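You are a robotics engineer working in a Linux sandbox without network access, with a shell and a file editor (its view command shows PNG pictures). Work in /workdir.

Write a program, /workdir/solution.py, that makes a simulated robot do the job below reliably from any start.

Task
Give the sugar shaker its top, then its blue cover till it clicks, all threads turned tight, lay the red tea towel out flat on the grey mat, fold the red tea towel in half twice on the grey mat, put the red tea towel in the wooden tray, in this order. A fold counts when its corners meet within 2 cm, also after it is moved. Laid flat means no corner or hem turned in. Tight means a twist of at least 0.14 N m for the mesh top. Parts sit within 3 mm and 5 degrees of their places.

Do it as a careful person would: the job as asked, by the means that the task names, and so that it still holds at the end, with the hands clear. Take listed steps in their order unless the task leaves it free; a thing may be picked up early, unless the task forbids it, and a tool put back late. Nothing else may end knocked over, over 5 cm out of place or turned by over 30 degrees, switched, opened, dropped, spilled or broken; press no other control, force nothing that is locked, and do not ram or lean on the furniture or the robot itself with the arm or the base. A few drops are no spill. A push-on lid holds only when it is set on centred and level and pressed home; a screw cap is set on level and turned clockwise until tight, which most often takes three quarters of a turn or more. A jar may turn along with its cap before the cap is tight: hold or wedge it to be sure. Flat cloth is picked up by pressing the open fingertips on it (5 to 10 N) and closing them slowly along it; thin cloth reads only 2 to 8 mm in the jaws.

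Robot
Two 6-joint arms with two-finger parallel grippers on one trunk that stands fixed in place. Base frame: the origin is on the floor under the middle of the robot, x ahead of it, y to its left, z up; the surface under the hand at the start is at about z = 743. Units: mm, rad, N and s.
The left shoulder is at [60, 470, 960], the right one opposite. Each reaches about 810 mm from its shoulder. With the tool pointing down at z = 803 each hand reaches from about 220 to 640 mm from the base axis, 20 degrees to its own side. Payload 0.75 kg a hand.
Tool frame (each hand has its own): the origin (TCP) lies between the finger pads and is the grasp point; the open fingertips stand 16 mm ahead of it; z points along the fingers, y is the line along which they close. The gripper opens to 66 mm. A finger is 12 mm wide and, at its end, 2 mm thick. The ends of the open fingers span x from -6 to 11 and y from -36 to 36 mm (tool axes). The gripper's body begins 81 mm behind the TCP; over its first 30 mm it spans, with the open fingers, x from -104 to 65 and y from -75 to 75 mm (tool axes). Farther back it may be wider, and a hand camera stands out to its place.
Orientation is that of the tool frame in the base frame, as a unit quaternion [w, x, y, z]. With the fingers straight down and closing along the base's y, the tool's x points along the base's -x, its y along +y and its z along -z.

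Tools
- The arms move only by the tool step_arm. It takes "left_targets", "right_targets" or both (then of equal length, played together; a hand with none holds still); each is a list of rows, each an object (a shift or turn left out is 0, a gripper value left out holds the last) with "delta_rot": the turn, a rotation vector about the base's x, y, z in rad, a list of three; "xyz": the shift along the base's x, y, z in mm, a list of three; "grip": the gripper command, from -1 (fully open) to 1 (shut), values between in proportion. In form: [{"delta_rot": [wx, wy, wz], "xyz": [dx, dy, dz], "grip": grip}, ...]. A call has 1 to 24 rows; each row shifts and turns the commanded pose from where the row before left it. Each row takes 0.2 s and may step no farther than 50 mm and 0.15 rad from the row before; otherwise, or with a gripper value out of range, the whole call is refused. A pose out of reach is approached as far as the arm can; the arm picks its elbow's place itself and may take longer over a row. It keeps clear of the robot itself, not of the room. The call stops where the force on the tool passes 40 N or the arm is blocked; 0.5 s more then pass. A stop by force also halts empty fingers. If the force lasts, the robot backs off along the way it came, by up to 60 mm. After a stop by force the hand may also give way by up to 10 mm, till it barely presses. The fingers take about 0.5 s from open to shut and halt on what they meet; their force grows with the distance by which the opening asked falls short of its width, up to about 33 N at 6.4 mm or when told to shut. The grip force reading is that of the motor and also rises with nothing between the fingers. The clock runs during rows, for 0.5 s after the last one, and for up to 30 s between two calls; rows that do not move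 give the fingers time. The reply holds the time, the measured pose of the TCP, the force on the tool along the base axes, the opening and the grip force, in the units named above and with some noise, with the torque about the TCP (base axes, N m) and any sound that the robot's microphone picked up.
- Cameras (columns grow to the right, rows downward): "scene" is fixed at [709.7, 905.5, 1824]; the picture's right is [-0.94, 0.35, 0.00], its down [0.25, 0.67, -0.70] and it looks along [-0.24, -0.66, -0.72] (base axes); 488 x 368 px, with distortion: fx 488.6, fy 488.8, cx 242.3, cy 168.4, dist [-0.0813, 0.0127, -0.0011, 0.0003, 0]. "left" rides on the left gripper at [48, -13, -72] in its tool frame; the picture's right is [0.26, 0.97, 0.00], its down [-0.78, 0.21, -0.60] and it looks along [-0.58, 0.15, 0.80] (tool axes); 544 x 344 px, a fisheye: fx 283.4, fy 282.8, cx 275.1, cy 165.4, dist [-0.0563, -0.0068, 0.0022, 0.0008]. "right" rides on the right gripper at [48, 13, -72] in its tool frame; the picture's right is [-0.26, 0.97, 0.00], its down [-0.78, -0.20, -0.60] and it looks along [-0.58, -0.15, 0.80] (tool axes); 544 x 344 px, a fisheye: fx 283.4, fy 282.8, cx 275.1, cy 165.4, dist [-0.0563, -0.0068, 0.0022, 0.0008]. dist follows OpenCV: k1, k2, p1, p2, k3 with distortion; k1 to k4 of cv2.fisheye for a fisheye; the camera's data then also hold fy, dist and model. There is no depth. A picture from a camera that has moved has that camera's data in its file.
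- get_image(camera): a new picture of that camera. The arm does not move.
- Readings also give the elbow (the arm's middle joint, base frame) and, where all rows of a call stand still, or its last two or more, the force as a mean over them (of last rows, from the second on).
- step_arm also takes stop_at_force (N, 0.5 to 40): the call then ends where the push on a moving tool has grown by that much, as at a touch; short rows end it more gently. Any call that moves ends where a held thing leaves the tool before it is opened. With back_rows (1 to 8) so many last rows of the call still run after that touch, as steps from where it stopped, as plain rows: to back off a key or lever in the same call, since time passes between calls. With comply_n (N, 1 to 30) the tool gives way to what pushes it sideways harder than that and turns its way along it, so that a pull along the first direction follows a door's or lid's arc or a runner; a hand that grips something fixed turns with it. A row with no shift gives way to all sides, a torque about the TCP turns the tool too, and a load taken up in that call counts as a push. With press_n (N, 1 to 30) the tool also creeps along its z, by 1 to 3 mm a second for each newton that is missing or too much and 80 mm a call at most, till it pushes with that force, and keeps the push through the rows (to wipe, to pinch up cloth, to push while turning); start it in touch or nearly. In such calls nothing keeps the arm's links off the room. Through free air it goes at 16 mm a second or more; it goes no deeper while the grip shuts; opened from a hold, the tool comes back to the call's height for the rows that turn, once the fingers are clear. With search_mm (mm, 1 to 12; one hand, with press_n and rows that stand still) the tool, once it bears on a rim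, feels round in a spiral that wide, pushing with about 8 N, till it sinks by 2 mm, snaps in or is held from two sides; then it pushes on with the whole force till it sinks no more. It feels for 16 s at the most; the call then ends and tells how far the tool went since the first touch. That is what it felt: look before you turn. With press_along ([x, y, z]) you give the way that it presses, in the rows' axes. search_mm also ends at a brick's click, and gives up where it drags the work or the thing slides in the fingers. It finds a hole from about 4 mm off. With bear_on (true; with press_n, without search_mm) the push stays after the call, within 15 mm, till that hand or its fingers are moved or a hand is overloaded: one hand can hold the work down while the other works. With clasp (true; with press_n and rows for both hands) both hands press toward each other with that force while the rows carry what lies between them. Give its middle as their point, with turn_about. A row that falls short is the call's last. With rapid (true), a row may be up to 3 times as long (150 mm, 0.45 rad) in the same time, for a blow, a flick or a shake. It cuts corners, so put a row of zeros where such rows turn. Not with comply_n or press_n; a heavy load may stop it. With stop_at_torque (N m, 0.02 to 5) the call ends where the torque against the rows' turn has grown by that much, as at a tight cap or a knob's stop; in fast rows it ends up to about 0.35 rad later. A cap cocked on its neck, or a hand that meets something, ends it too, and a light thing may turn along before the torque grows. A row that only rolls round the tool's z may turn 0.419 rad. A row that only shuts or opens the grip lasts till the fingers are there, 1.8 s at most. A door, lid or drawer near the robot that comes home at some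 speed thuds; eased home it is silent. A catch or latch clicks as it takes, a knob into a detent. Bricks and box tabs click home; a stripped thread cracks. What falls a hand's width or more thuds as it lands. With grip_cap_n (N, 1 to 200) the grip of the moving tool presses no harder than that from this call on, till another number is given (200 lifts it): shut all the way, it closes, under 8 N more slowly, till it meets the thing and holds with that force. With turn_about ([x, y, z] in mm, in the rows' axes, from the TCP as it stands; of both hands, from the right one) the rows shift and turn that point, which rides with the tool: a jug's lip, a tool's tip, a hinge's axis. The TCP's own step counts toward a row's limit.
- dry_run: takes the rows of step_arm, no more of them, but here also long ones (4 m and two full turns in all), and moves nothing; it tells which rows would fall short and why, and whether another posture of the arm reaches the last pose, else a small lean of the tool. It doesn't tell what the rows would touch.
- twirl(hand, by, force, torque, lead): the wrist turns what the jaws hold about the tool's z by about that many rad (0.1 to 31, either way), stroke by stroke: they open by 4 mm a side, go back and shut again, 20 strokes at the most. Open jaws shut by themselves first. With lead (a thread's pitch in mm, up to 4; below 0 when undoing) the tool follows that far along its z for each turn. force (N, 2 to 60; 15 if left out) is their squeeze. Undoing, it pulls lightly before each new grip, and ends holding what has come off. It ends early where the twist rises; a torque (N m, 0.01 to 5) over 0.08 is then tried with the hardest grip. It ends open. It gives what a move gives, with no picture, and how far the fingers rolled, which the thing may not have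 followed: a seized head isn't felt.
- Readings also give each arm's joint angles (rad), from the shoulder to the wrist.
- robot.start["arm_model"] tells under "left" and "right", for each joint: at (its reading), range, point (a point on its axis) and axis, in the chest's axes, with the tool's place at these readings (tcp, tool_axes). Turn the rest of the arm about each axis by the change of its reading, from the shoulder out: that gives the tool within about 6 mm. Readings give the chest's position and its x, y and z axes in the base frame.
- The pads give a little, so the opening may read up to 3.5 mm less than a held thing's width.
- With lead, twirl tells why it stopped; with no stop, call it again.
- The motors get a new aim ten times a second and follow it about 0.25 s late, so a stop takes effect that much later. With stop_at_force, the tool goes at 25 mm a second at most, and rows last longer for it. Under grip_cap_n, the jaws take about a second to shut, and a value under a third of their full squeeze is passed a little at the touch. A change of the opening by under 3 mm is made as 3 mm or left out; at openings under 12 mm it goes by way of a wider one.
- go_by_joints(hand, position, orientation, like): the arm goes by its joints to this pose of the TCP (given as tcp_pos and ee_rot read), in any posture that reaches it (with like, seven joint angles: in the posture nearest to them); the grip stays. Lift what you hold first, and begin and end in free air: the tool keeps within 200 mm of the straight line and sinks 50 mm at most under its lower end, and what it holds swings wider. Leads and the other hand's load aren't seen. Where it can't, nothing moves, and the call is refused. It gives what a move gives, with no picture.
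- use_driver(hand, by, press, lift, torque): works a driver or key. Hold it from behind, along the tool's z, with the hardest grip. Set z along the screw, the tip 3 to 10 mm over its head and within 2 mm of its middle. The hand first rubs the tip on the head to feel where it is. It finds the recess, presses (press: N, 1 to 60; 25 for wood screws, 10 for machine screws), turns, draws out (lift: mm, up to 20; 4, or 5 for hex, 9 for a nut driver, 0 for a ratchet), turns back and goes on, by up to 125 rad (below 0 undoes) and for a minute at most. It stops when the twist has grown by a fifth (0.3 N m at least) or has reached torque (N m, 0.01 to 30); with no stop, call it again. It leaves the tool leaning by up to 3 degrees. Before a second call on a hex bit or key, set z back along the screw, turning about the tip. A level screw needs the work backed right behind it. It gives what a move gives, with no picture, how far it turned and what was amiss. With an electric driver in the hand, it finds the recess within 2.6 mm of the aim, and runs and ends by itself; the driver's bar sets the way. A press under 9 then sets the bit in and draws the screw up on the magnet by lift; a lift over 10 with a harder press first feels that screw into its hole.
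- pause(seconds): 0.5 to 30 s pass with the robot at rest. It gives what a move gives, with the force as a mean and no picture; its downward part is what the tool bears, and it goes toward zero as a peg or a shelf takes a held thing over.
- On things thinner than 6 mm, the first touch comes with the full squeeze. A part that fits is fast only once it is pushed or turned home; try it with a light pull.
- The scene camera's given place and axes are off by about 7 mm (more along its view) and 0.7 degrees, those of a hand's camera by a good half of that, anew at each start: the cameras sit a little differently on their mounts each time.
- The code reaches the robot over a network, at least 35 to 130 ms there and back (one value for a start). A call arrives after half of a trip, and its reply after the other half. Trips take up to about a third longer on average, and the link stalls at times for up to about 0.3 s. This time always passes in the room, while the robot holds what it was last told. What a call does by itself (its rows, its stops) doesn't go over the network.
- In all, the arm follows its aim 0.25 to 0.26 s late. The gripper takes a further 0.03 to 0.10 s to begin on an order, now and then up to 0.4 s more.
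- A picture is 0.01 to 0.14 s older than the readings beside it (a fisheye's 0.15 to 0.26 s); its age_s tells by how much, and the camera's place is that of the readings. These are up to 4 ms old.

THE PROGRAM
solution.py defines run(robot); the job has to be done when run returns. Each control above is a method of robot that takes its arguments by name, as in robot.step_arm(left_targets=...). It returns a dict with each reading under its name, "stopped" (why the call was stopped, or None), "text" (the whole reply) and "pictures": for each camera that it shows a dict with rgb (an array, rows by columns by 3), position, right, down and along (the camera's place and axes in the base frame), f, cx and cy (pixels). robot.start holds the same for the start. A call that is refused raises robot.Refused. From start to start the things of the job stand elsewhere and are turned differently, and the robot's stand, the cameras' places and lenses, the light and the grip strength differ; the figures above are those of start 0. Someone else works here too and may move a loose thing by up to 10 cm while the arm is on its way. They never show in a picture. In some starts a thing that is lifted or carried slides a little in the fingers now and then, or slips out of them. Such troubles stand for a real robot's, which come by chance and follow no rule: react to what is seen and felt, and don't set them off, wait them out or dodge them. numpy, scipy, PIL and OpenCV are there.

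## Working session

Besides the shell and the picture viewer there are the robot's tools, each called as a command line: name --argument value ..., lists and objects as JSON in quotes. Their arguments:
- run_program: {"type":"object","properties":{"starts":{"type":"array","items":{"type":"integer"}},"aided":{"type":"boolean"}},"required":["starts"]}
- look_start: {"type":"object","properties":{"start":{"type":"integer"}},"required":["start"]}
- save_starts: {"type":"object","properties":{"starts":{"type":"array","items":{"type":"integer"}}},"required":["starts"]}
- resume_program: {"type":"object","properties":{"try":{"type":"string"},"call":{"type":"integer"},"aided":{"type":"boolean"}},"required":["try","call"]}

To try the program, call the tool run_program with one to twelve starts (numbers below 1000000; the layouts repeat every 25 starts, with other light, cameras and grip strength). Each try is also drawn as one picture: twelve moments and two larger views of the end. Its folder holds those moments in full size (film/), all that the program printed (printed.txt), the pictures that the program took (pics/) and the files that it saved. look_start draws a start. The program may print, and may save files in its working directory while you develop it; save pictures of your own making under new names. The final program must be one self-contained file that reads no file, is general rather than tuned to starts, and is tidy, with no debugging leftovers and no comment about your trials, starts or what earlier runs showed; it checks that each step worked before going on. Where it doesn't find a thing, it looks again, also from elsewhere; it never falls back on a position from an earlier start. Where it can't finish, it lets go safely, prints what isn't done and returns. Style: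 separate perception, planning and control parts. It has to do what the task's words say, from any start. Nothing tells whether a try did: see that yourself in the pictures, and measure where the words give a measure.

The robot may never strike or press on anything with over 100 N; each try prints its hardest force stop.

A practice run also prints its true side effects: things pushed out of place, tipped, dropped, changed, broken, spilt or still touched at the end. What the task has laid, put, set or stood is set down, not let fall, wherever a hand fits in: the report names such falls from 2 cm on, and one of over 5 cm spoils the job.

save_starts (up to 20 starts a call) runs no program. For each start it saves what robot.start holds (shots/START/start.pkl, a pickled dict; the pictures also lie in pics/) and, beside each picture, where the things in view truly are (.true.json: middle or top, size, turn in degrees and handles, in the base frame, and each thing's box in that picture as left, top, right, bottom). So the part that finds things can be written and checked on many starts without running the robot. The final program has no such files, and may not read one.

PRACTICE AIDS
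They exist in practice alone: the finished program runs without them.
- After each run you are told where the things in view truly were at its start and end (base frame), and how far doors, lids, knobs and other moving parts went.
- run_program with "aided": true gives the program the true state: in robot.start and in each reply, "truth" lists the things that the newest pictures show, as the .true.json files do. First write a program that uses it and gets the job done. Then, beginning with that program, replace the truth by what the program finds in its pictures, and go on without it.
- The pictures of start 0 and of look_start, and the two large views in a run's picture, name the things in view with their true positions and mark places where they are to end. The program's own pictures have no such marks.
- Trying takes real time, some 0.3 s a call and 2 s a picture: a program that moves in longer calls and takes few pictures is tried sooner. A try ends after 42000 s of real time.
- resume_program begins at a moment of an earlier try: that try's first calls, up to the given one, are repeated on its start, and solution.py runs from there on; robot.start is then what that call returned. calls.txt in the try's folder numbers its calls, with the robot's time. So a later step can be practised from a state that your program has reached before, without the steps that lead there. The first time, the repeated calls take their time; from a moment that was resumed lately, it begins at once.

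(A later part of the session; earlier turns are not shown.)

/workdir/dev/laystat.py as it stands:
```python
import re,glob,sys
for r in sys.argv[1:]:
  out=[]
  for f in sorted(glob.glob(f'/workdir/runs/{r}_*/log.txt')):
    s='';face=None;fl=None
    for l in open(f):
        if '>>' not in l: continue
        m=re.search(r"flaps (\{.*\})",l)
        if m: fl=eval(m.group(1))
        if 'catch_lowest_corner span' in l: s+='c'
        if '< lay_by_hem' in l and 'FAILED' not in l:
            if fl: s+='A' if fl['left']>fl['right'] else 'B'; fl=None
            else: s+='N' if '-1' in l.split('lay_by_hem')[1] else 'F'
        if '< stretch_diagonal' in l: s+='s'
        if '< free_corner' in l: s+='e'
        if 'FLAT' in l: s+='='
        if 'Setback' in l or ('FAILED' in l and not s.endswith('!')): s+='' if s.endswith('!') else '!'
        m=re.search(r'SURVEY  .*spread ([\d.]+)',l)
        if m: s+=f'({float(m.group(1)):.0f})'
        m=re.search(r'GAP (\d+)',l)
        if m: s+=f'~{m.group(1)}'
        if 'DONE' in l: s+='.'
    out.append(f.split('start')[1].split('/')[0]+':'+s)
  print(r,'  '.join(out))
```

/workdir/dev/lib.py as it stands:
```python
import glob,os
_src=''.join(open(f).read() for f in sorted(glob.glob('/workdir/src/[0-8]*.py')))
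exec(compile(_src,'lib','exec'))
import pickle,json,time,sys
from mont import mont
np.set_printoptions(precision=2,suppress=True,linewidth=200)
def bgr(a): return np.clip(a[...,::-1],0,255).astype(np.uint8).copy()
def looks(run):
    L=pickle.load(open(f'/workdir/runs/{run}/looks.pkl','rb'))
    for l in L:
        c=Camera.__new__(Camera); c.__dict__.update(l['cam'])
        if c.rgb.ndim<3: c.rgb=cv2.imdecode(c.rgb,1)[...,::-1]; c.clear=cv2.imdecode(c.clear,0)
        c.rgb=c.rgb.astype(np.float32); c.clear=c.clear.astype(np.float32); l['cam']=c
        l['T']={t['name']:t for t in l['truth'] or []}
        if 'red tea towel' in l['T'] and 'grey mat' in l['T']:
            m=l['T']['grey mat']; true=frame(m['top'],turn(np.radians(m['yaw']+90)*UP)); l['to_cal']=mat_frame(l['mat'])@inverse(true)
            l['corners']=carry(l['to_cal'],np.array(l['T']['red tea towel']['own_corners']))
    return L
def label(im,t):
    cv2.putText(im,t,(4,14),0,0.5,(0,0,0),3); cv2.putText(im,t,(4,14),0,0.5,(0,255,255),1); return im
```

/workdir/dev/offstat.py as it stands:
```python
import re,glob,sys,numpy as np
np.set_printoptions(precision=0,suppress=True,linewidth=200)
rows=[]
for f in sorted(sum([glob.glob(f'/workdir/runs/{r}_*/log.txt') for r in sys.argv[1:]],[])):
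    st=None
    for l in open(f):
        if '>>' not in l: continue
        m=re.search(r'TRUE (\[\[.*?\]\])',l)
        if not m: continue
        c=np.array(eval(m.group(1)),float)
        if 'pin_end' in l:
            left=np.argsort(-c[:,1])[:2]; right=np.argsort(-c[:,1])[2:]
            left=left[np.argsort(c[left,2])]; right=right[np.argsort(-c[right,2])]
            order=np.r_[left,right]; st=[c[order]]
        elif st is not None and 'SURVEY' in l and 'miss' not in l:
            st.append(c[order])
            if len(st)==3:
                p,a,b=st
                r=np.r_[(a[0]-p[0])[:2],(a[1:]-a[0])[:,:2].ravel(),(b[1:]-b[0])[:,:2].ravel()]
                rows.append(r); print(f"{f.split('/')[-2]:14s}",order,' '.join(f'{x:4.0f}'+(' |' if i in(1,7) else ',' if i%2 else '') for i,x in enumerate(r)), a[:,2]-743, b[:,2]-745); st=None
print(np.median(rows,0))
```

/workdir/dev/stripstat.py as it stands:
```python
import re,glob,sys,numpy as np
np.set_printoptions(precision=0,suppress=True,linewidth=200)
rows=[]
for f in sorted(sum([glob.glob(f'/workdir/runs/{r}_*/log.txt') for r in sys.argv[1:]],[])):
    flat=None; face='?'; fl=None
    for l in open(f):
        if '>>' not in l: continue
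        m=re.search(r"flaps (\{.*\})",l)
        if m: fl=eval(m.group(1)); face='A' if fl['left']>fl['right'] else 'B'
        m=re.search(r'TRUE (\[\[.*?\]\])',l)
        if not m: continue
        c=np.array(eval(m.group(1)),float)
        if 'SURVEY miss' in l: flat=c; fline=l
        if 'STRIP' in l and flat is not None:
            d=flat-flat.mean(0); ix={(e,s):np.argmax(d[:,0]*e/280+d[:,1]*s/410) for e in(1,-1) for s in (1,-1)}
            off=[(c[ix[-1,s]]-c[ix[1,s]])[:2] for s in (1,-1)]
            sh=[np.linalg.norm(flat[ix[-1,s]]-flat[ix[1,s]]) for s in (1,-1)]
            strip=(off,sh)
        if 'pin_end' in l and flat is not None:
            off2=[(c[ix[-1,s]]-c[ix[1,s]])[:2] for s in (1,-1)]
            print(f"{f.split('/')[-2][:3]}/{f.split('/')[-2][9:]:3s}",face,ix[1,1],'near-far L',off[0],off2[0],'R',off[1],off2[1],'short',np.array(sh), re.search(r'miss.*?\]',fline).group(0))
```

run_program --starts '[186,187,188,189,190,191,192,193,194,198,199,201]' --aided true

```text
start 186: the program ran to its end; ended at 353 s after 223 calls; force stops 0; side effects: none; picture: runs/069_start186/film.png
truly, at the start (base frame, mm): shaker can middle [625.0, -351.0, 781.0], turned -95.0 degrees; mesh top middle [605.0, -514.0, 750.0], turned -123.0 degrees; blue cover middle [568.0, 251.0, 746.0], turned -97.0 degrees; red tea towel middle [428.0, 341.0, 762.0], its own corners [[390.0, 315.0, 742.0], [424.0, 227.0, 741.0], [496.0, 242.0, 770.0], [512.0, 443.0, 741.0]], 26% lying open; grey mat top [443.0, -60.0, 743.0], turned -90.0 degrees; linen tray top [408.0, -452.0, 745.0], turned -91.0 degrees; wooden tray middle [408.0, -452.0, 752.0], turned -91.0 degrees
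truly, at the end (base frame, mm): shaker can middle [625.0, -351.0, 781.0], turned -95.0 degrees; mesh top middle [605.0, -514.0, 750.0], turned -123.0 degrees; blue cover middle [568.0, 251.0, 746.0], turned -97.0 degrees; red tea towel middle [421.0, -454.0, 748.0], its own corners [[333.0, -382.0, 753.0], [328.0, -380.0, 751.0], [330.0, -376.0, 748.0], [329.0, -376.0, 746.0]], 27% lying open; grey mat top [443.0, -60.0, 743.0], turned -90.0 degrees; linen tray top [413.0, -454.0, 745.0], turned -90.0 degrees; wooden tray middle [413.0, -454.0, 752.0], turned -90.0 degrees; tea towel middle [68.0, 948.0, 913.0], its own corners [[-46.0, 781.0, 911.0], [-41.0, 783.0, 913.0], [-42.0, 790.0, 914.0], [-42.0, 794.0, 916.0]], 26% lying open

start 187: the program ran to its end; ended at 312 s after 190 calls; force stops 0; side effects: none; picture: runs/069_start187/film.png
truly, at the start (base frame, mm): shaker can middle [699.0, -238.0, 781.0], turned -120.0 degrees; mesh top middle [630.0, -412.0, 750.0], turned -67.0 degrees; blue cover middle [736.0, 317.0, 746.0], turned -56.0 degrees; red tea towel middle [428.0, 441.0, 762.0], its own corners [[390.0, 416.0, 742.0], [424.0, 328.0, 741.0], [496.0, 342.0, 770.0], [512.0, 543.0, 741.0]], 26% lying open; grey mat top [443.0, 40.0, 743.0], turned -90.0 degrees; linen tray top [407.0, -376.0, 745.0], turned -85.0 degrees; wooden tray middle [407.0, -376.0, 752.0], turned -85.0 degrees
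truly, at the end (base frame, mm): shaker can middle [699.0, -238.0, 781.0], turned -120.0 degrees; mesh top middle [630.0, -412.0, 750.0], turned -67.0 degrees; blue cover middle [736.0, 317.0, 746.0], turned -56.0 degrees; red tea towel middle [420.0, -376.0, 748.0], its own corners [[329.0, -308.0, 753.0], [323.0, -308.0, 749.0], [321.0, -306.0, 748.0], [324.0, -306.0, 746.0]], 26% lying open; grey mat top [443.0, 40.0, 743.0], turned -90.0 degrees; linen tray top [408.0, -376.0, 745.0], turned -85.0 degrees; wooden tray middle [408.0, -376.0, 752.0], turned -85.0 degrees

start 188: the program ran to its end; ended at 441 s after 269 calls; force stops 0; side effects: red towel is still touched; picture: runs/069_start188/film.png
truly, at the start (base frame, mm): shaker can middle [654.0, -432.0, 781.0], turned -89.0 degrees; mesh top middle [772.0, -417.0, 750.0], turned -102.0 degrees; blue cover middle [660.0, 257.0, 746.0], turned -61.0 degrees; red tea towel middle [478.0, 291.0, 762.0], its own corners [[440.0, 265.0, 742.0], [474.0, 177.0, 741.0], [546.0, 192.0, 770.0], [562.0, 393.0, 741.0]], 26% lying open; grey mat top [493.0, -110.0, 743.0], turned -90.0 degrees; linen tray top [463.0, -532.0, 745.0], turned -91.0 degrees; wooden tray middle [463.0, -532.0, 752.0], turned -91.0 degrees
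truly, at the end (base frame, mm): shaker can middle [654.0, -432.0, 781.0], turned -89.0 degrees; mesh top middle [772.0, -417.0, 750.0], turned -102.0 degrees; blue cover middle [660.0, 257.0, 746.0], turned -61.0 degrees; red tea towel middle [395.0, 11.0, 1051.0], its own corners [[389.0, -2.0, 1321.0], [351.0, 14.0, 1052.0], [406.0, 43.0, 814.0], [346.0, 65.0, 919.0]], 9% lying open; grey mat top [493.0, -110.0, 743.0], turned -90.0 degrees; linen tray top [463.0, -532.0, 745.0], turned -91.0 degrees
EXC KeyboardInterrupt('time')

start 189: the program ran to its end; ended at 311 s after 189 calls; force stops 0; side effects: none; picture: runs/069_start189/film.png
truly, at the start (base frame, mm): shaker can middle [638.0, -397.0, 781.0], turned -61.0 degrees; mesh top middle [623.0, -489.0, 750.0], turned -87.0 degrees; blue cover middle [679.0, 137.0, 746.0], turned -98.0 degrees; red tea towel middle [428.0, 341.0, 762.0], its own corners [[390.0, 316.0, 742.0], [424.0, 228.0, 741.0], [496.0, 242.0, 770.0], [512.0, 443.0, 741.0]], 26% lying open; grey mat top [443.0, -60.0, 743.0], turned -90.0 degrees; linen tray top [405.0, -459.0, 745.0], turned -96.0 degrees; tea towel middle [68.0, 948.0, 913.0], its own corners [[-46.0, 781.0, 911.0], [-41.0, 783.0, 913.0], [-42.0, 790.0, 914.0], [-42.0, 794.0, 916.0]], 26% lying open; wooden tray middle [405.0, -459.0, 752.0], turned -96.0 degrees
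truly, at the end (base frame, mm): shaker can middle [638.0, -397.0, 781.0], turned -61.0 degrees; mesh top middle [623.0, -489.0, 750.0], turned -87.0 degrees; blue cover middle [679.0, 137.0, 746.0], turned -98.0 degrees; red tea towel middle [413.0, -457.0, 749.0], its own corners [[332.0, -375.0, 751.0], [329.0, -373.0, 749.0], [330.0, -370.0, 748.0], [332.0, -372.0, 746.0]], 26% lying open; grey mat top [443.0, -60.0, 743.0], turned -90.0 degrees; linen tray top [405.0, -459.0, 745.0], turned -96.0 degrees; wooden tray middle [405.0, -459.0, 752.0], turned -96.0 degrees

start 190: the program ran to its end; ended at 442 s after 273 calls; force stops 0; side effects: none; picture: runs/069_start190/film.png
truly, at the start (base frame, mm): shaker can middle [699.0, -345.0, 781.0], turned -62.0 degrees; mesh top middle [674.0, -456.0, 750.0], turned -102.0 degrees; blue cover middle [594.0, 268.0, 746.0], turned -63.0 degrees; red tea towel middle [428.0, 341.0, 762.0], its own corners [[390.0, 315.0, 742.0], [424.0, 227.0, 741.0], [496.0, 242.0, 770.0], [512.0, 443.0, 741.0]], 26% lying open; grey mat top [443.0, -60.0, 743.0], turned -90.0 degrees; linen tray top [419.0, -444.0, 745.0], turned -93.0 degrees; wooden tray middle [419.0, -444.0, 752.0], turned -93.0 degrees
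truly, at the end (base frame, mm): shaker can middle [699.0, -345.0, 781.0], turned -62.0 degrees; mesh top middle [674.0, -456.0, 750.0], turned -102.0 degrees; blue cover middle [594.0, 268.0, 746.0], turned -63.0 degrees; red tea towel middle [446.0, -26.0, 744.0], its own corners [[584.0, -230.0, 744.0], [302.0, -233.0, 744.0], [308.0, 171.0, 748.0], [580.0, 178.0, 744.0]], 96% lying open; grey mat top [443.0, -60.0, 743.0], turned -90.0 degrees; linen tray top [419.0, -444.0, 745.0], turned -93.0 degrees; wooden tray middle [419.0, -444.0, 752.0], turned -93.0 degrees
EXC KeyboardInterrupt('time')

start 191: the program ran to its end; ended at 441 s after 268 calls; force stops 0; side effects: none; picture: runs/069_start191/film.png
truly, at the start (base frame, mm): shaker can middle [717.0, -352.0, 781.0], turned -85.0 degrees; mesh top middle [639.0, -351.0, 750.0], turned -95.0 degrees; blue cover middle [575.0, 277.0, 746.0], turned -89.0 degrees; red tea towel middle [428.0, 341.0, 762.0], its own corners [[390.0, 315.0, 742.0], [424.0, 227.0, 741.0], [496.0, 242.0, 770.0], [512.0, 443.0, 741.0]], 26% lying open; grey mat top [443.0, -60.0, 743.0], turned -90.0 degrees; linen tray top [414.0, -444.0, 745.0], turned -85.0 degrees; tea towel middle [68.0, 948.0, 913.0], its own corners [[-46.0, 781.0, 911.0], [-41.0, 783.0, 913.0], [-42.0, 790.0, 914.0], [-42.0, 794.0, 916.0]], 26% lying open; wooden tray middle [414.0, -444.0, 752.0], turned -85.0 degrees
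truly, at the end (base frame, mm): shaker can middle [717.0, -352.0, 781.0], turned -85.0 degrees; mesh top middle [639.0, -351.0, 750.0], turned -95.0 degrees; blue cover middle [575.0, 277.0, 746.0], turned -89.0 degrees; red tea towel middle [432.0, -442.0, 750.0], its own corners [[349.0, -370.0, 752.0], [358.0, -367.0, 753.0], [342.0, -355.0, 746.0], [347.0, -354.0, 748.0]], 27% lying open; grey mat top [443.0, -60.0, 743.0], turned -90.0 degrees; linen tray top [416.0, -445.0, 745.0], turned -85.0 degrees; wooden tray middle [416.0, -445.0, 752.0], turned -85.0 degrees
EXC KeyboardInterrupt('time')

start 192: the program ran to its end; ended at 336 s after 216 calls; force stops 0; side effects: none; picture: runs/069_start192/film.png
truly, at the start (base frame, mm): shaker can middle [686.0, -259.0, 781.0], turned -70.0 degrees; mesh top middle [601.0, -469.0, 750.0], turned -103.0 degrees; blue cover middle [678.0, 161.0, 746.0], turned -104.0 degrees; red tea towel middle [428.0, 341.0, 762.0], its own corners [[390.0, 315.0, 742.0], [424.0, 227.0, 741.0], [496.0, 242.0, 770.0], [512.0, 443.0, 741.0]], 26% lying open; grey mat top [443.0, -60.0, 743.0], turned -90.0 degrees; linen tray top [408.0, -430.0, 745.0], turned -90.0 degrees; tea towel middle [68.0, 948.0, 913.0], its own corners [[-46.0, 781.0, 911.0], [-41.0, 783.0, 913.0], [-42.0, 790.0, 914.0], [-42.0, 794.0, 916.0]], 26% lying open; wooden tray middle [408.0, -430.0, 752.0], turned -90.0 degrees
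truly, at the end (base frame, mm): shaker can middle [686.0, -259.0, 781.0], turned -70.0 degrees; mesh top middle [601.0, -469.0, 750.0], turned -103.0 degrees; blue cover middle [678.0, 161.0, 746.0], turned -104.0 degrees; red tea towel middle [410.0, -435.0, 748.0], its own corners [[317.0, -371.0, 752.0], [314.0, -368.0, 750.0], [313.0, -363.0, 748.0], [313.0, -365.0, 746.0]], 26% lying open; grey mat top [443.0, -60.0, 743.0], turned -90.0 degrees; linen tray top [412.0, -432.0, 745.0], turned -90.0 degrees; wooden tray middle [412.0, -432.0, 752.0], turned -90.0 degrees

start 193: the program ran to its end; ended at 441 s after 264 calls; force stops 0; side effects: red towel is still touched; picture: runs/069_start193/film.png
truly, at the start (base frame, mm): shaker can middle [714.0, -275.0, 781.0], turned -123.0 degrees; mesh top middle [622.0, -385.0, 750.0], turned -88.0 degrees; blue cover middle [656.0, 218.0, 746.0], turned -59.0 degrees; red tea towel middle [428.0, 341.0, 762.0], its own corners [[390.0, 315.0, 742.0], [424.0, 227.0, 741.0], [496.0, 242.0, 770.0], [512.0, 443.0, 741.0]], 26% lying open; grey mat top [443.0, -60.0, 743.0], turned -90.0 degrees; linen tray top [409.0, -445.0, 745.0], turned -93.0 degrees; tea towel middle [68.0, 948.0, 913.0], its own corners [[-46.0, 781.0, 911.0], [-41.0, 783.0, 913.0], [-42.0, 790.0, 914.0], [-42.0, 794.0, 916.0]], 26% lying open; wooden tray middle [409.0, -445.0, 752.0], turned -93.0 degrees
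truly, at the end (base frame, mm): shaker can middle [714.0, -275.0, 781.0], turned -123.0 degrees; mesh top middle [622.0, -385.0, 750.0], turned -88.0 degrees; blue cover middle [656.0, 218.0, 746.0], turned -59.0 degrees; red tea towel middle [321.0, 10.0, 756.0], its own corners [[286.0, -239.0, 760.0], [363.0, -128.0, 744.0], [282.0, 253.0, 779.0], [405.0, 65.0, 746.0]], 32% lying open; grey mat top [443.0, -60.0, 743.0], turned -90.0 degrees; linen tray top [409.0, -445.0, 745.0], turned -93.0 degrees; wooden tray middle [409.0, -445.0, 752.0], turned -93.0 degrees
EXC KeyboardInterrupt('time')

start 194: the program ran to its end; ended at 334 s after 198 calls; force stops 0; side effects: none; picture: runs/069_start194/film.png
truly, at the start (base frame, mm): shaker can middle [636.0, -298.0, 781.0], turned -121.0 degrees; mesh top middle [736.0, -350.0, 750.0], turned -62.0 degrees; blue cover middle [707.0, 240.0, 746.0], turned -79.0 degrees; red tea towel middle [428.0, 441.0, 762.0], its own corners [[390.0, 415.0, 742.0], [424.0, 327.0, 741.0], [496.0, 342.0, 770.0], [512.0, 543.0, 741.0]], 26% lying open; grey mat top [443.0, 40.0, 743.0], turned -90.0 degrees; linen tray top [423.0, -376.0, 745.0], turned -89.0 degrees; wooden tray middle [423.0, -376.0, 752.0], turned -89.0 degrees
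truly, at the end (base frame, mm): shaker can middle [636.0, -298.0, 781.0], turned -121.0 degrees; mesh top middle [736.0, -350.0, 750.0], turned -62.0 degrees; blue cover middle [707.0, 240.0, 746.0], turned -79.0 degrees; red tea towel middle [433.0, -376.0, 749.0], its own corners [[350.0, -304.0, 752.0], [345.0, -303.0, 751.0], [341.0, -295.0, 748.0], [342.0, -296.0, 746.0]], 27% lying open; grey mat top [443.0, 40.0, 743.0], turned -90.0 degrees; linen tray top [424.0, -377.0, 745.0], turned -89.0 degrees; wooden tray middle [424.0, -377.0, 752.0], turned -89.0 degrees

start 198: the program ran to its end; ended at 441 s after 272 calls; force stops 0; side effects: red towel is still touched; picture: runs/069_start198/film.png
truly, at the start (base frame, mm): shaker can middle [667.0, -305.0, 781.0], turned -79.0 degrees; mesh top middle [659.0, -408.0, 750.0], turned -77.0 degrees; blue cover middle [691.0, 242.0, 746.0], turned -72.0 degrees; red tea towel middle [428.0, 441.0, 762.0], its own corners [[390.0, 415.0, 742.0], [424.0, 327.0, 741.0], [496.0, 342.0, 770.0], [512.0, 543.0, 741.0]], 26% lying open; grey mat top [443.0, 40.0, 743.0], turned -90.0 degrees; linen tray top [419.0, -369.0, 745.0], turned -87.0 degrees; wooden tray middle [419.0, -369.0, 752.0], turned -87.0 degrees; tea towel middle [68.0, 1048.0, 913.0], its own corners [[-46.0, 881.0, 911.0], [-41.0, 883.0, 913.0], [-42.0, 890.0, 914.0], [-42.0, 894.0, 916.0]], 26% lying open
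truly, at the end (base frame, mm): shaker can middle [667.0, -305.0, 781.0], turned -79.0 degrees; mesh top middle [659.0, -408.0, 750.0], turned -77.0 degrees; blue cover middle [691.0, 242.0, 746.0], turned -72.0 degrees; red tea towel middle [379.0, 96.0, 748.0], its own corners [[441.0, 177.0, 754.0], [446.0, 167.0, 754.0], [441.0, 183.0, 744.0], [439.0, 186.0, 744.0]], 24% lying open; grey mat top [443.0, 40.0, 743.0], turned -90.0 degrees; linen tray top [419.0, -369.0, 745.0], turned -87.0 degrees; wooden tray middle [419.0, -369.0, 752.0], turned -87.0 degrees
EXC KeyboardInterrupt('time')

start 199: the program ran to its end; ended at 440 s after 275 calls; force stops 0; side effects: red towel is still touched; picture: runs/069_start199/film.png
truly, at the start (base frame, mm): shaker can middle [735.0, -231.0, 781.0], turned -65.0 degrees; mesh top middle [631.0, -424.0, 750.0], turned -67.0 degrees; blue cover middle [731.0, 278.0, 746.0], turned -120.0 degrees; red tea towel middle [428.0, 441.0, 762.0], its own corners [[390.0, 416.0, 742.0], [424.0, 328.0, 741.0], [496.0, 342.0, 770.0], [512.0, 543.0, 741.0]], 26% lying open; grey mat top [443.0, 40.0, 743.0], turned -90.0 degrees; linen tray top [415.0, -365.0, 745.0], turned -85.0 degrees; tea towel middle [68.0, 1048.0, 913.0], its own corners [[-46.0, 881.0, 911.0], [-41.0, 883.0, 913.0], [-43.0, 890.0, 914.0], [-42.0, 894.0, 916.0]], 26% lying open; wooden tray middle [415.0, -365.0, 752.0], turned -85.0 degrees
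truly, at the end (base frame, mm): shaker can middle [735.0, -231.0, 781.0], turned -65.0 degrees; mesh top middle [631.0, -424.0, 750.0], turned -67.0 degrees; blue cover middle [731.0, 278.0, 746.0], turned -120.0 degrees; red tea towel middle [436.0, 18.0, 745.0], its own corners [[561.0, 184.0, 744.0], [291.0, 215.0, 744.0], [314.0, -192.0, 747.0], [567.0, -148.0, 756.0]], 90% lying open; grey mat top [443.0, 40.0, 743.0], turned -90.0 degrees; linen tray top [415.0, -365.0, 745.0], turned -85.0 degrees; wooden tray middle [415.0, -365.0, 752.0], turned -85.0 degrees
EXC KeyboardInterrupt('time')

start 201: the program ran to its end; ended at 441 s after 285 calls; force stops 0; side effects: red towel is still touched; picture: runs/069_start201/film.png
truly, at the start (base frame, mm): shaker can middle [684.0, -273.0, 781.0], turned -67.0 degrees; mesh top middle [651.0, -395.0, 750.0], turned -125.0 degrees; blue cover middle [712.0, 242.0, 746.0], turned -71.0 degrees; red tea towel middle [428.0, 441.0, 762.0], its own corners [[390.0, 415.0, 742.0], [424.0, 327.0, 741.0], [496.0, 342.0, 770.0], [512.0, 543.0, 741.0]], 26% lying open; grey mat top [443.0, 40.0, 743.0], turned -90.0 degrees; linen tray top [411.0, -356.0, 745.0], turned -89.0 degrees; tea towel middle [68.0, 1048.0, 913.0], its own corners [[-46.0, 881.0, 911.0], [-41.0, 883.0, 913.0], [-42.0, 890.0, 914.0], [-42.0, 894.0, 916.0]], 26% lying open; wooden tray middle [411.0, -356.0, 752.0], turned -89.0 degrees
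truly, at the end (base frame, mm): shaker can middle [684.0, -273.0, 781.0], turned -67.0 degrees; mesh top middle [651.0, -395.0, 750.0], turned -125.0 degrees; blue cover middle [712.0, 242.0, 746.0], turned -71.0 degrees; red tea towel middle [328.0, 52.0, 751.0], its own corners [[481.0, -21.0, 744.0], [252.0, -186.0, 743.0], [450.0, 148.0, 744.0], [285.0, 293.0, 772.0]], 56% lying open; grey mat top [443.0, 40.0, 743.0], turned -90.0 degrees; linen tray top [411.0, -356.0, 745.0], turned -89.0 degrees; wooden tray middle [411.0, -356.0, 752.0], turned -89.0 degrees
EXC KeyboardInterrupt('time')
```

```bash
cd /workdir && python3 dev/laystat.py 069; python3 dev/offstat.py 069; python3 dev/stripstat.py 069; grep "Setback" runs/069*/log.txt | cut -c10-150
```

```text
069 186:ccAss=(7)~5(10)~6.  187:ccA=(13)~3(10)~10.  188:ccBs=(16)~19!(16)cc  189:ccA=(11)~12(6)~5.  190:ccBFF!ccBs  191:!ccBFN=(13)~13(21)~20!  192:ccAs=(9)~4(10)~6.  193:ccB!ccccc  194:ccA=(8)~9(13)~9.  198:ccBsNssNs=(16)~20!  199:cc!ccAsNs  201:ccB=(18)~11(22)~20!cc
069_start186   [3 2 1 0]    3    0 |    3   -2,    2   -1,    4    0 |    1    0,   -1   -4,    4   -6, [1. 2. 5. 7.] [1. 3. 6. 8.]
069_start187   [3 2 1 0]    0    5 |    3    5,    7    1,    8    7 |   -3    0,   -1   -2,    5   -2, [1. 3. 5. 9.] [1. 3. 4. 8.]
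069_start188   [2 3 0 1]   -4    5 |    2   -4,   -5    5,    5   -8 |    1   -4,   -5    5,    3   -9, [1. 2. 5. 5.] [-1.  0.  3.  4.]
069_start189   [3 2 1 0]   -2    2 |    5    4,    9   -5,    7    0 |   -2    2,   -3   -1,    0   -3, [1. 3. 4. 5.] [1. 3. 4. 6.]
069_start191   [2 3 0 1]    2   -1 |    4   -5,   -2    6,    5   -4 |    5    1,    7  -15,   16  -12, [1. 1. 7. 7.] [1. 3. 7. 8.]
069_start192   [3 2 1 0]    5    1 |    6    0,    7   -3,    7   -2 |    0    2,    1   -3,    4   -6, [1. 3. 4. 6.] [1. 3. 5. 7.]
069_start194   [3 2 1 0]    1    5 |    5    3,    2   -2,    5   -2 |   -1    1,    3   -7,    8   -8, [1. 3. 5. 7.] [1. 3. 6. 7.]
069_start201   [2 3 0 1]   -2    5 |    3   -1,    5   -2,    7  -14 |    0    0,   12   -5,   20   -6, [1. 2. 5. 9.] [1. 3. 6. 9.]
[ 0.  4.  4. -0.  4. -2.  6. -2.  0.  0.  0. -4.  4. -6.]
069/186 A 2 near-far L [-2.  2.] [-4.  3.] R [-4.  0.] [-4.  0.] short [287. 288.] miss 6 dent 5 [1, 1, 1, 1]
069/187 A 2 near-far L [-4. -5.] [-4. -6.] R [-9. -9.] [-9. -9.] short [280. 280.] miss 4 dent 4 [1, 1, 4, 1]
069/188 B 3 near-far L [-2.  4.] [-2.  5.] R [-2.  5.] [-1.  5.] short [283. 276.] miss 7 dent 6 [2, 1, 1, 0]
069/189 A 2 near-far L [-6. -4.] [-7. -3.] R [-5. -2.] [-6. -2.] short [277. 280.] miss 5 dent 10 [1, 1, 3, 1]
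069/191 B 3 near-far L [-4.  6.] [-4.  6.] R [0. 2.] [0. 2.] short [277. 278.] miss 5 dent 8 [1, 3, 1, 1]
069/192 A 2 near-far L [-7.  0.] [-7.  0.] R [-6. -1.] [-6. -1.] short [287. 283.] miss 3 dent 6 [0, 0, 2, 2]
069/194 A 2 near-far L [-5. -3.] [-6. -3.] R [-6. -1.] [-5. -1.] short [282. 277.] miss 4 dent 7 [2, 1, 4, 3]
069/198 B 3 near-far L [ 3. -1.] [ 4. -1.] R [ 0. -1.] [ 0. -1.] short [282. 284.] miss 3 dent 4 [6, 1, 2, 0]
069/201 B 3 near-far L [-3.  2.] [-4.  2.] R [-8.  4.] [-8.  4.] short [282. 272.] miss 5 dent 9 [2, 0, 0, 1]
start188/log.txt:[177 291s] >> PRINT Setback: the folded towel's corners do not meet
start190/log.txt:[160 257s] >> PRINT Setback: the towel did not come to lie flat
start191/log.txt:[39 53s] >> PRINT Setback: the towel slipped out of the fingers
start191/log.txt:[259 429s] >> PRINT Setback: the folded towel's corners do not meet
start193/log.txt:[111 176s] >> PRINT Setback: the towel did not come to lie flat
start198/log.txt:[255 410s] >> PRINT Setback: the folded towel's corners do not meet
start199/log.txt:[123 190s] >> PRINT Setback: the towel slipped out of the fingers
start201/log.txt:[188 292s] >> PRINT Setback: the folded towel's corners do not meet
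```

```bash
cd /workdir && grep -B9 -m1 "Setback" runs/069_start191/log.txt | cut -c1-260; grep -B9 -m1 "Setback" runs/069_start199/log.txt | cut -c1-330; for r in 063 064 065 066 069; do grep -h -B1 "smooth_towel FLAT" runs/${r}_*/log.txt | grep -o "top [0-9.]* open [0-9.]*" | awk '{printf "%s/%s ", $2-743, $4}'; done; cd dev; python3 tops.py 5 1.7 '069_start190' '069_start193' '069_start191:0,1' '069_start198:0' '069_start199:0'
```

```text
[32 41s]    . step_arm  [6] 1.5s l p[442.4, 353.9, 805.6] F[-6.1, 1.1, 0.9] M[0.06, 0.13, -0.01] w43.9 g0.0 
[33 43s]    . step_arm  [4] 4.1s l p[448.3, 351.2, 773.8] F[-6.0, 1.6, 2.6] M[0.09, 0.15, -0.03] w43.9 g0.0 
[34 44s]    . step_arm  [2] 3.0s l p[449.1, 350.9, 761.6] F[2.1, 0.2, 6.3] M[0.0, 0.2, 0.04] w44.2 g0.4 
[35 45s]    . step_arm {'press_n': 7.0, 'press_along': [0.0, 0.0, -1.0]} [3] 3.5s l p[449.6, 350.5, 760.1] F[1.4, 0.5, 10.7] M[0.03, 0.24, -0.01] w44.2 g0.0 
[36 48s]    . step_arm {'press_n': 7.0, 'press_along': [0.0, 0.0, -1.0]} [12] 12.3s l p[449.2, 352.3, 759.7] F[1.2, -0.1, 9.5] M[0.01, -0.13, 0.02] w10.9 g24.4 
[37 49s]    . pause {'seconds': 0.5} [] 4.5s l p[449.2, 352.3, 759.8] F[1.7, 0.4, 9.6] M[-0.03, -0.12, 0.02] w10.9 g23.8 r p[343.2, -599.4, 1023.2] F[1.5, -0.8, -3.9] M[-0.04, -0.22, -0.02] w66.0 g0.0 
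[38 49s] look 3 scene truth can [717, -352, 781] y-85 t0 | top [639, -351, 750] y-95 t0 | cover [575, 277, 746] y-89 t0 | towel own [[385, 310, 741], [423, 223, 742], [518, 325, 743], [512, 443, 741]] top 804.0 open 0.26
[38 49s] >> < pinch True aim [array([447, 349, 745])] lean [0.0] l:w10.9 tip[449 350 746] c0@75
[39 53s]    . step_arm  [23] 8.3s l p[432.5, 283.0, 1006.7] F[-0.4, -0.3, -0.6] M[-0.08, -0.06, -0.01] w0.0 g19.4 stopped in row 10 (left hand): the held thing left the tool; the commanded pose is now the measured one STOP:stopped in row 10 (left hand): the he
[39 53s] >> PRINT Setback: the towel slipped out of the fingers
[117 174s]    . step_arm  [1] 1.6s r p[464.7, 90.9, 760.4] F[-7.1, -8.9, 4.6] M[-0.15, 0.1, 0.01] w43.6 g0.1 
[118 175s]    . step_arm {'press_n': 7.0, 'press_along': [0.0, 0.0, -1.0]} [3] 2.9s r p[466.1, 92.8, 760.5] F[-6.4, -8.5, 6.7] M[-0.17, 0.15, 0.05] w43.6 g0.1 
[119 178s]    . step_arm {'press_n': 7.0, 'press_along': [0.0, 0.0, -1.0]} [12] 7.7s r p[457.6, 104.2, 760.5] F[-3.3, -7.6, 8.9] M[0.06, -0.04, 0.05] w4.3 g3.1 
[120 185s]    . step_arm  [3] 19.0s r p[455.5, 105.9, 760.4] F[-1.1, -3.9, 8.7] M[-0.04, -0.05, 0.04] w2.6 g25.2 
[121 186s]    . pause {'seconds': 0.5} [] 3.1s l p[284.3, 264.8, 777.3] F[5.4, -4.0, -3.5] M[0.06, 0.13, -0.01] w0.3 g25.3 r p[455.5, 105.9, 760.4] F[-2.7, -3.3, 8.4] M[-0.04, -0.07, 0.06] w2.6 g24.6 
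[122 186s] look 24 scene truth can [735, -231, 781] y-65 t0 | top [631, -424, 750] y-67 t0 | cover [731, 278, 746] y-120 t0 | towel own [[346, -218, 761], [350, 35, 744], [285, 259, 772], [491, 116, 744]] top 777.0 open 0.44
[122 186s] >> < pinch True aim [array([470,  97, 745])] lean [0.65] l:w0.3 tip[284 271 761] c2@13 r:w2.6 tip[462 113 748] c3@30
[123 190s]    . step_arm  [15, 15] 10.5s l p[384.4, 201.1, 998.5] F[-1.0, 0.0, -0.4] M[-0.03, -0.05, 0.04] w0.0 g19.4 r p[390.8, -132.2, 991.5] F[-2.2, -2.8, -2.1] M[0.11, -0.12, 0.03] w2.6 g24.9 stopped in row 13 (left hand): the held thing left the tool; the commanded pose is now the measured one STOP:stopped in row 13 (left h
[123 190s] >> < lay_by_hem FAILED the towel slipped out of the fingers
[123 190s] >> PRINT Setback: the towel slipped out of the fingers
9/0.98 8/1.0 8/0.99 7/0.99 13/0.99 16/0.97 10/1.0 14/0.97 12/1.0 7/0.97 7/0.98 11/0.97 15/0.98 9/0.98 8/1.0 7/0.96 9/1.0 7/0.98 6/0.99 5/1.0 7/1.0 8/0.99 8/1.0 9/1.0 11/0.98 7/0.97 15/0.96 8/0.99 10/1.0 8/0.98 6/1.0 11/0.98 13/0.97 5/1.0 6/1.0 11/1.0 15/0.98 8/1.0 7/0.98 10/1.0 6/1.0 14/0.98 9/1.0 8/1.0 20/0.98 8/0.99 6/1.0 5/1.0 12/0.98 8/0.97 9/0.99 13/1.0 7/1.0 13/1.0 10/0.99 15/0.97 
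```

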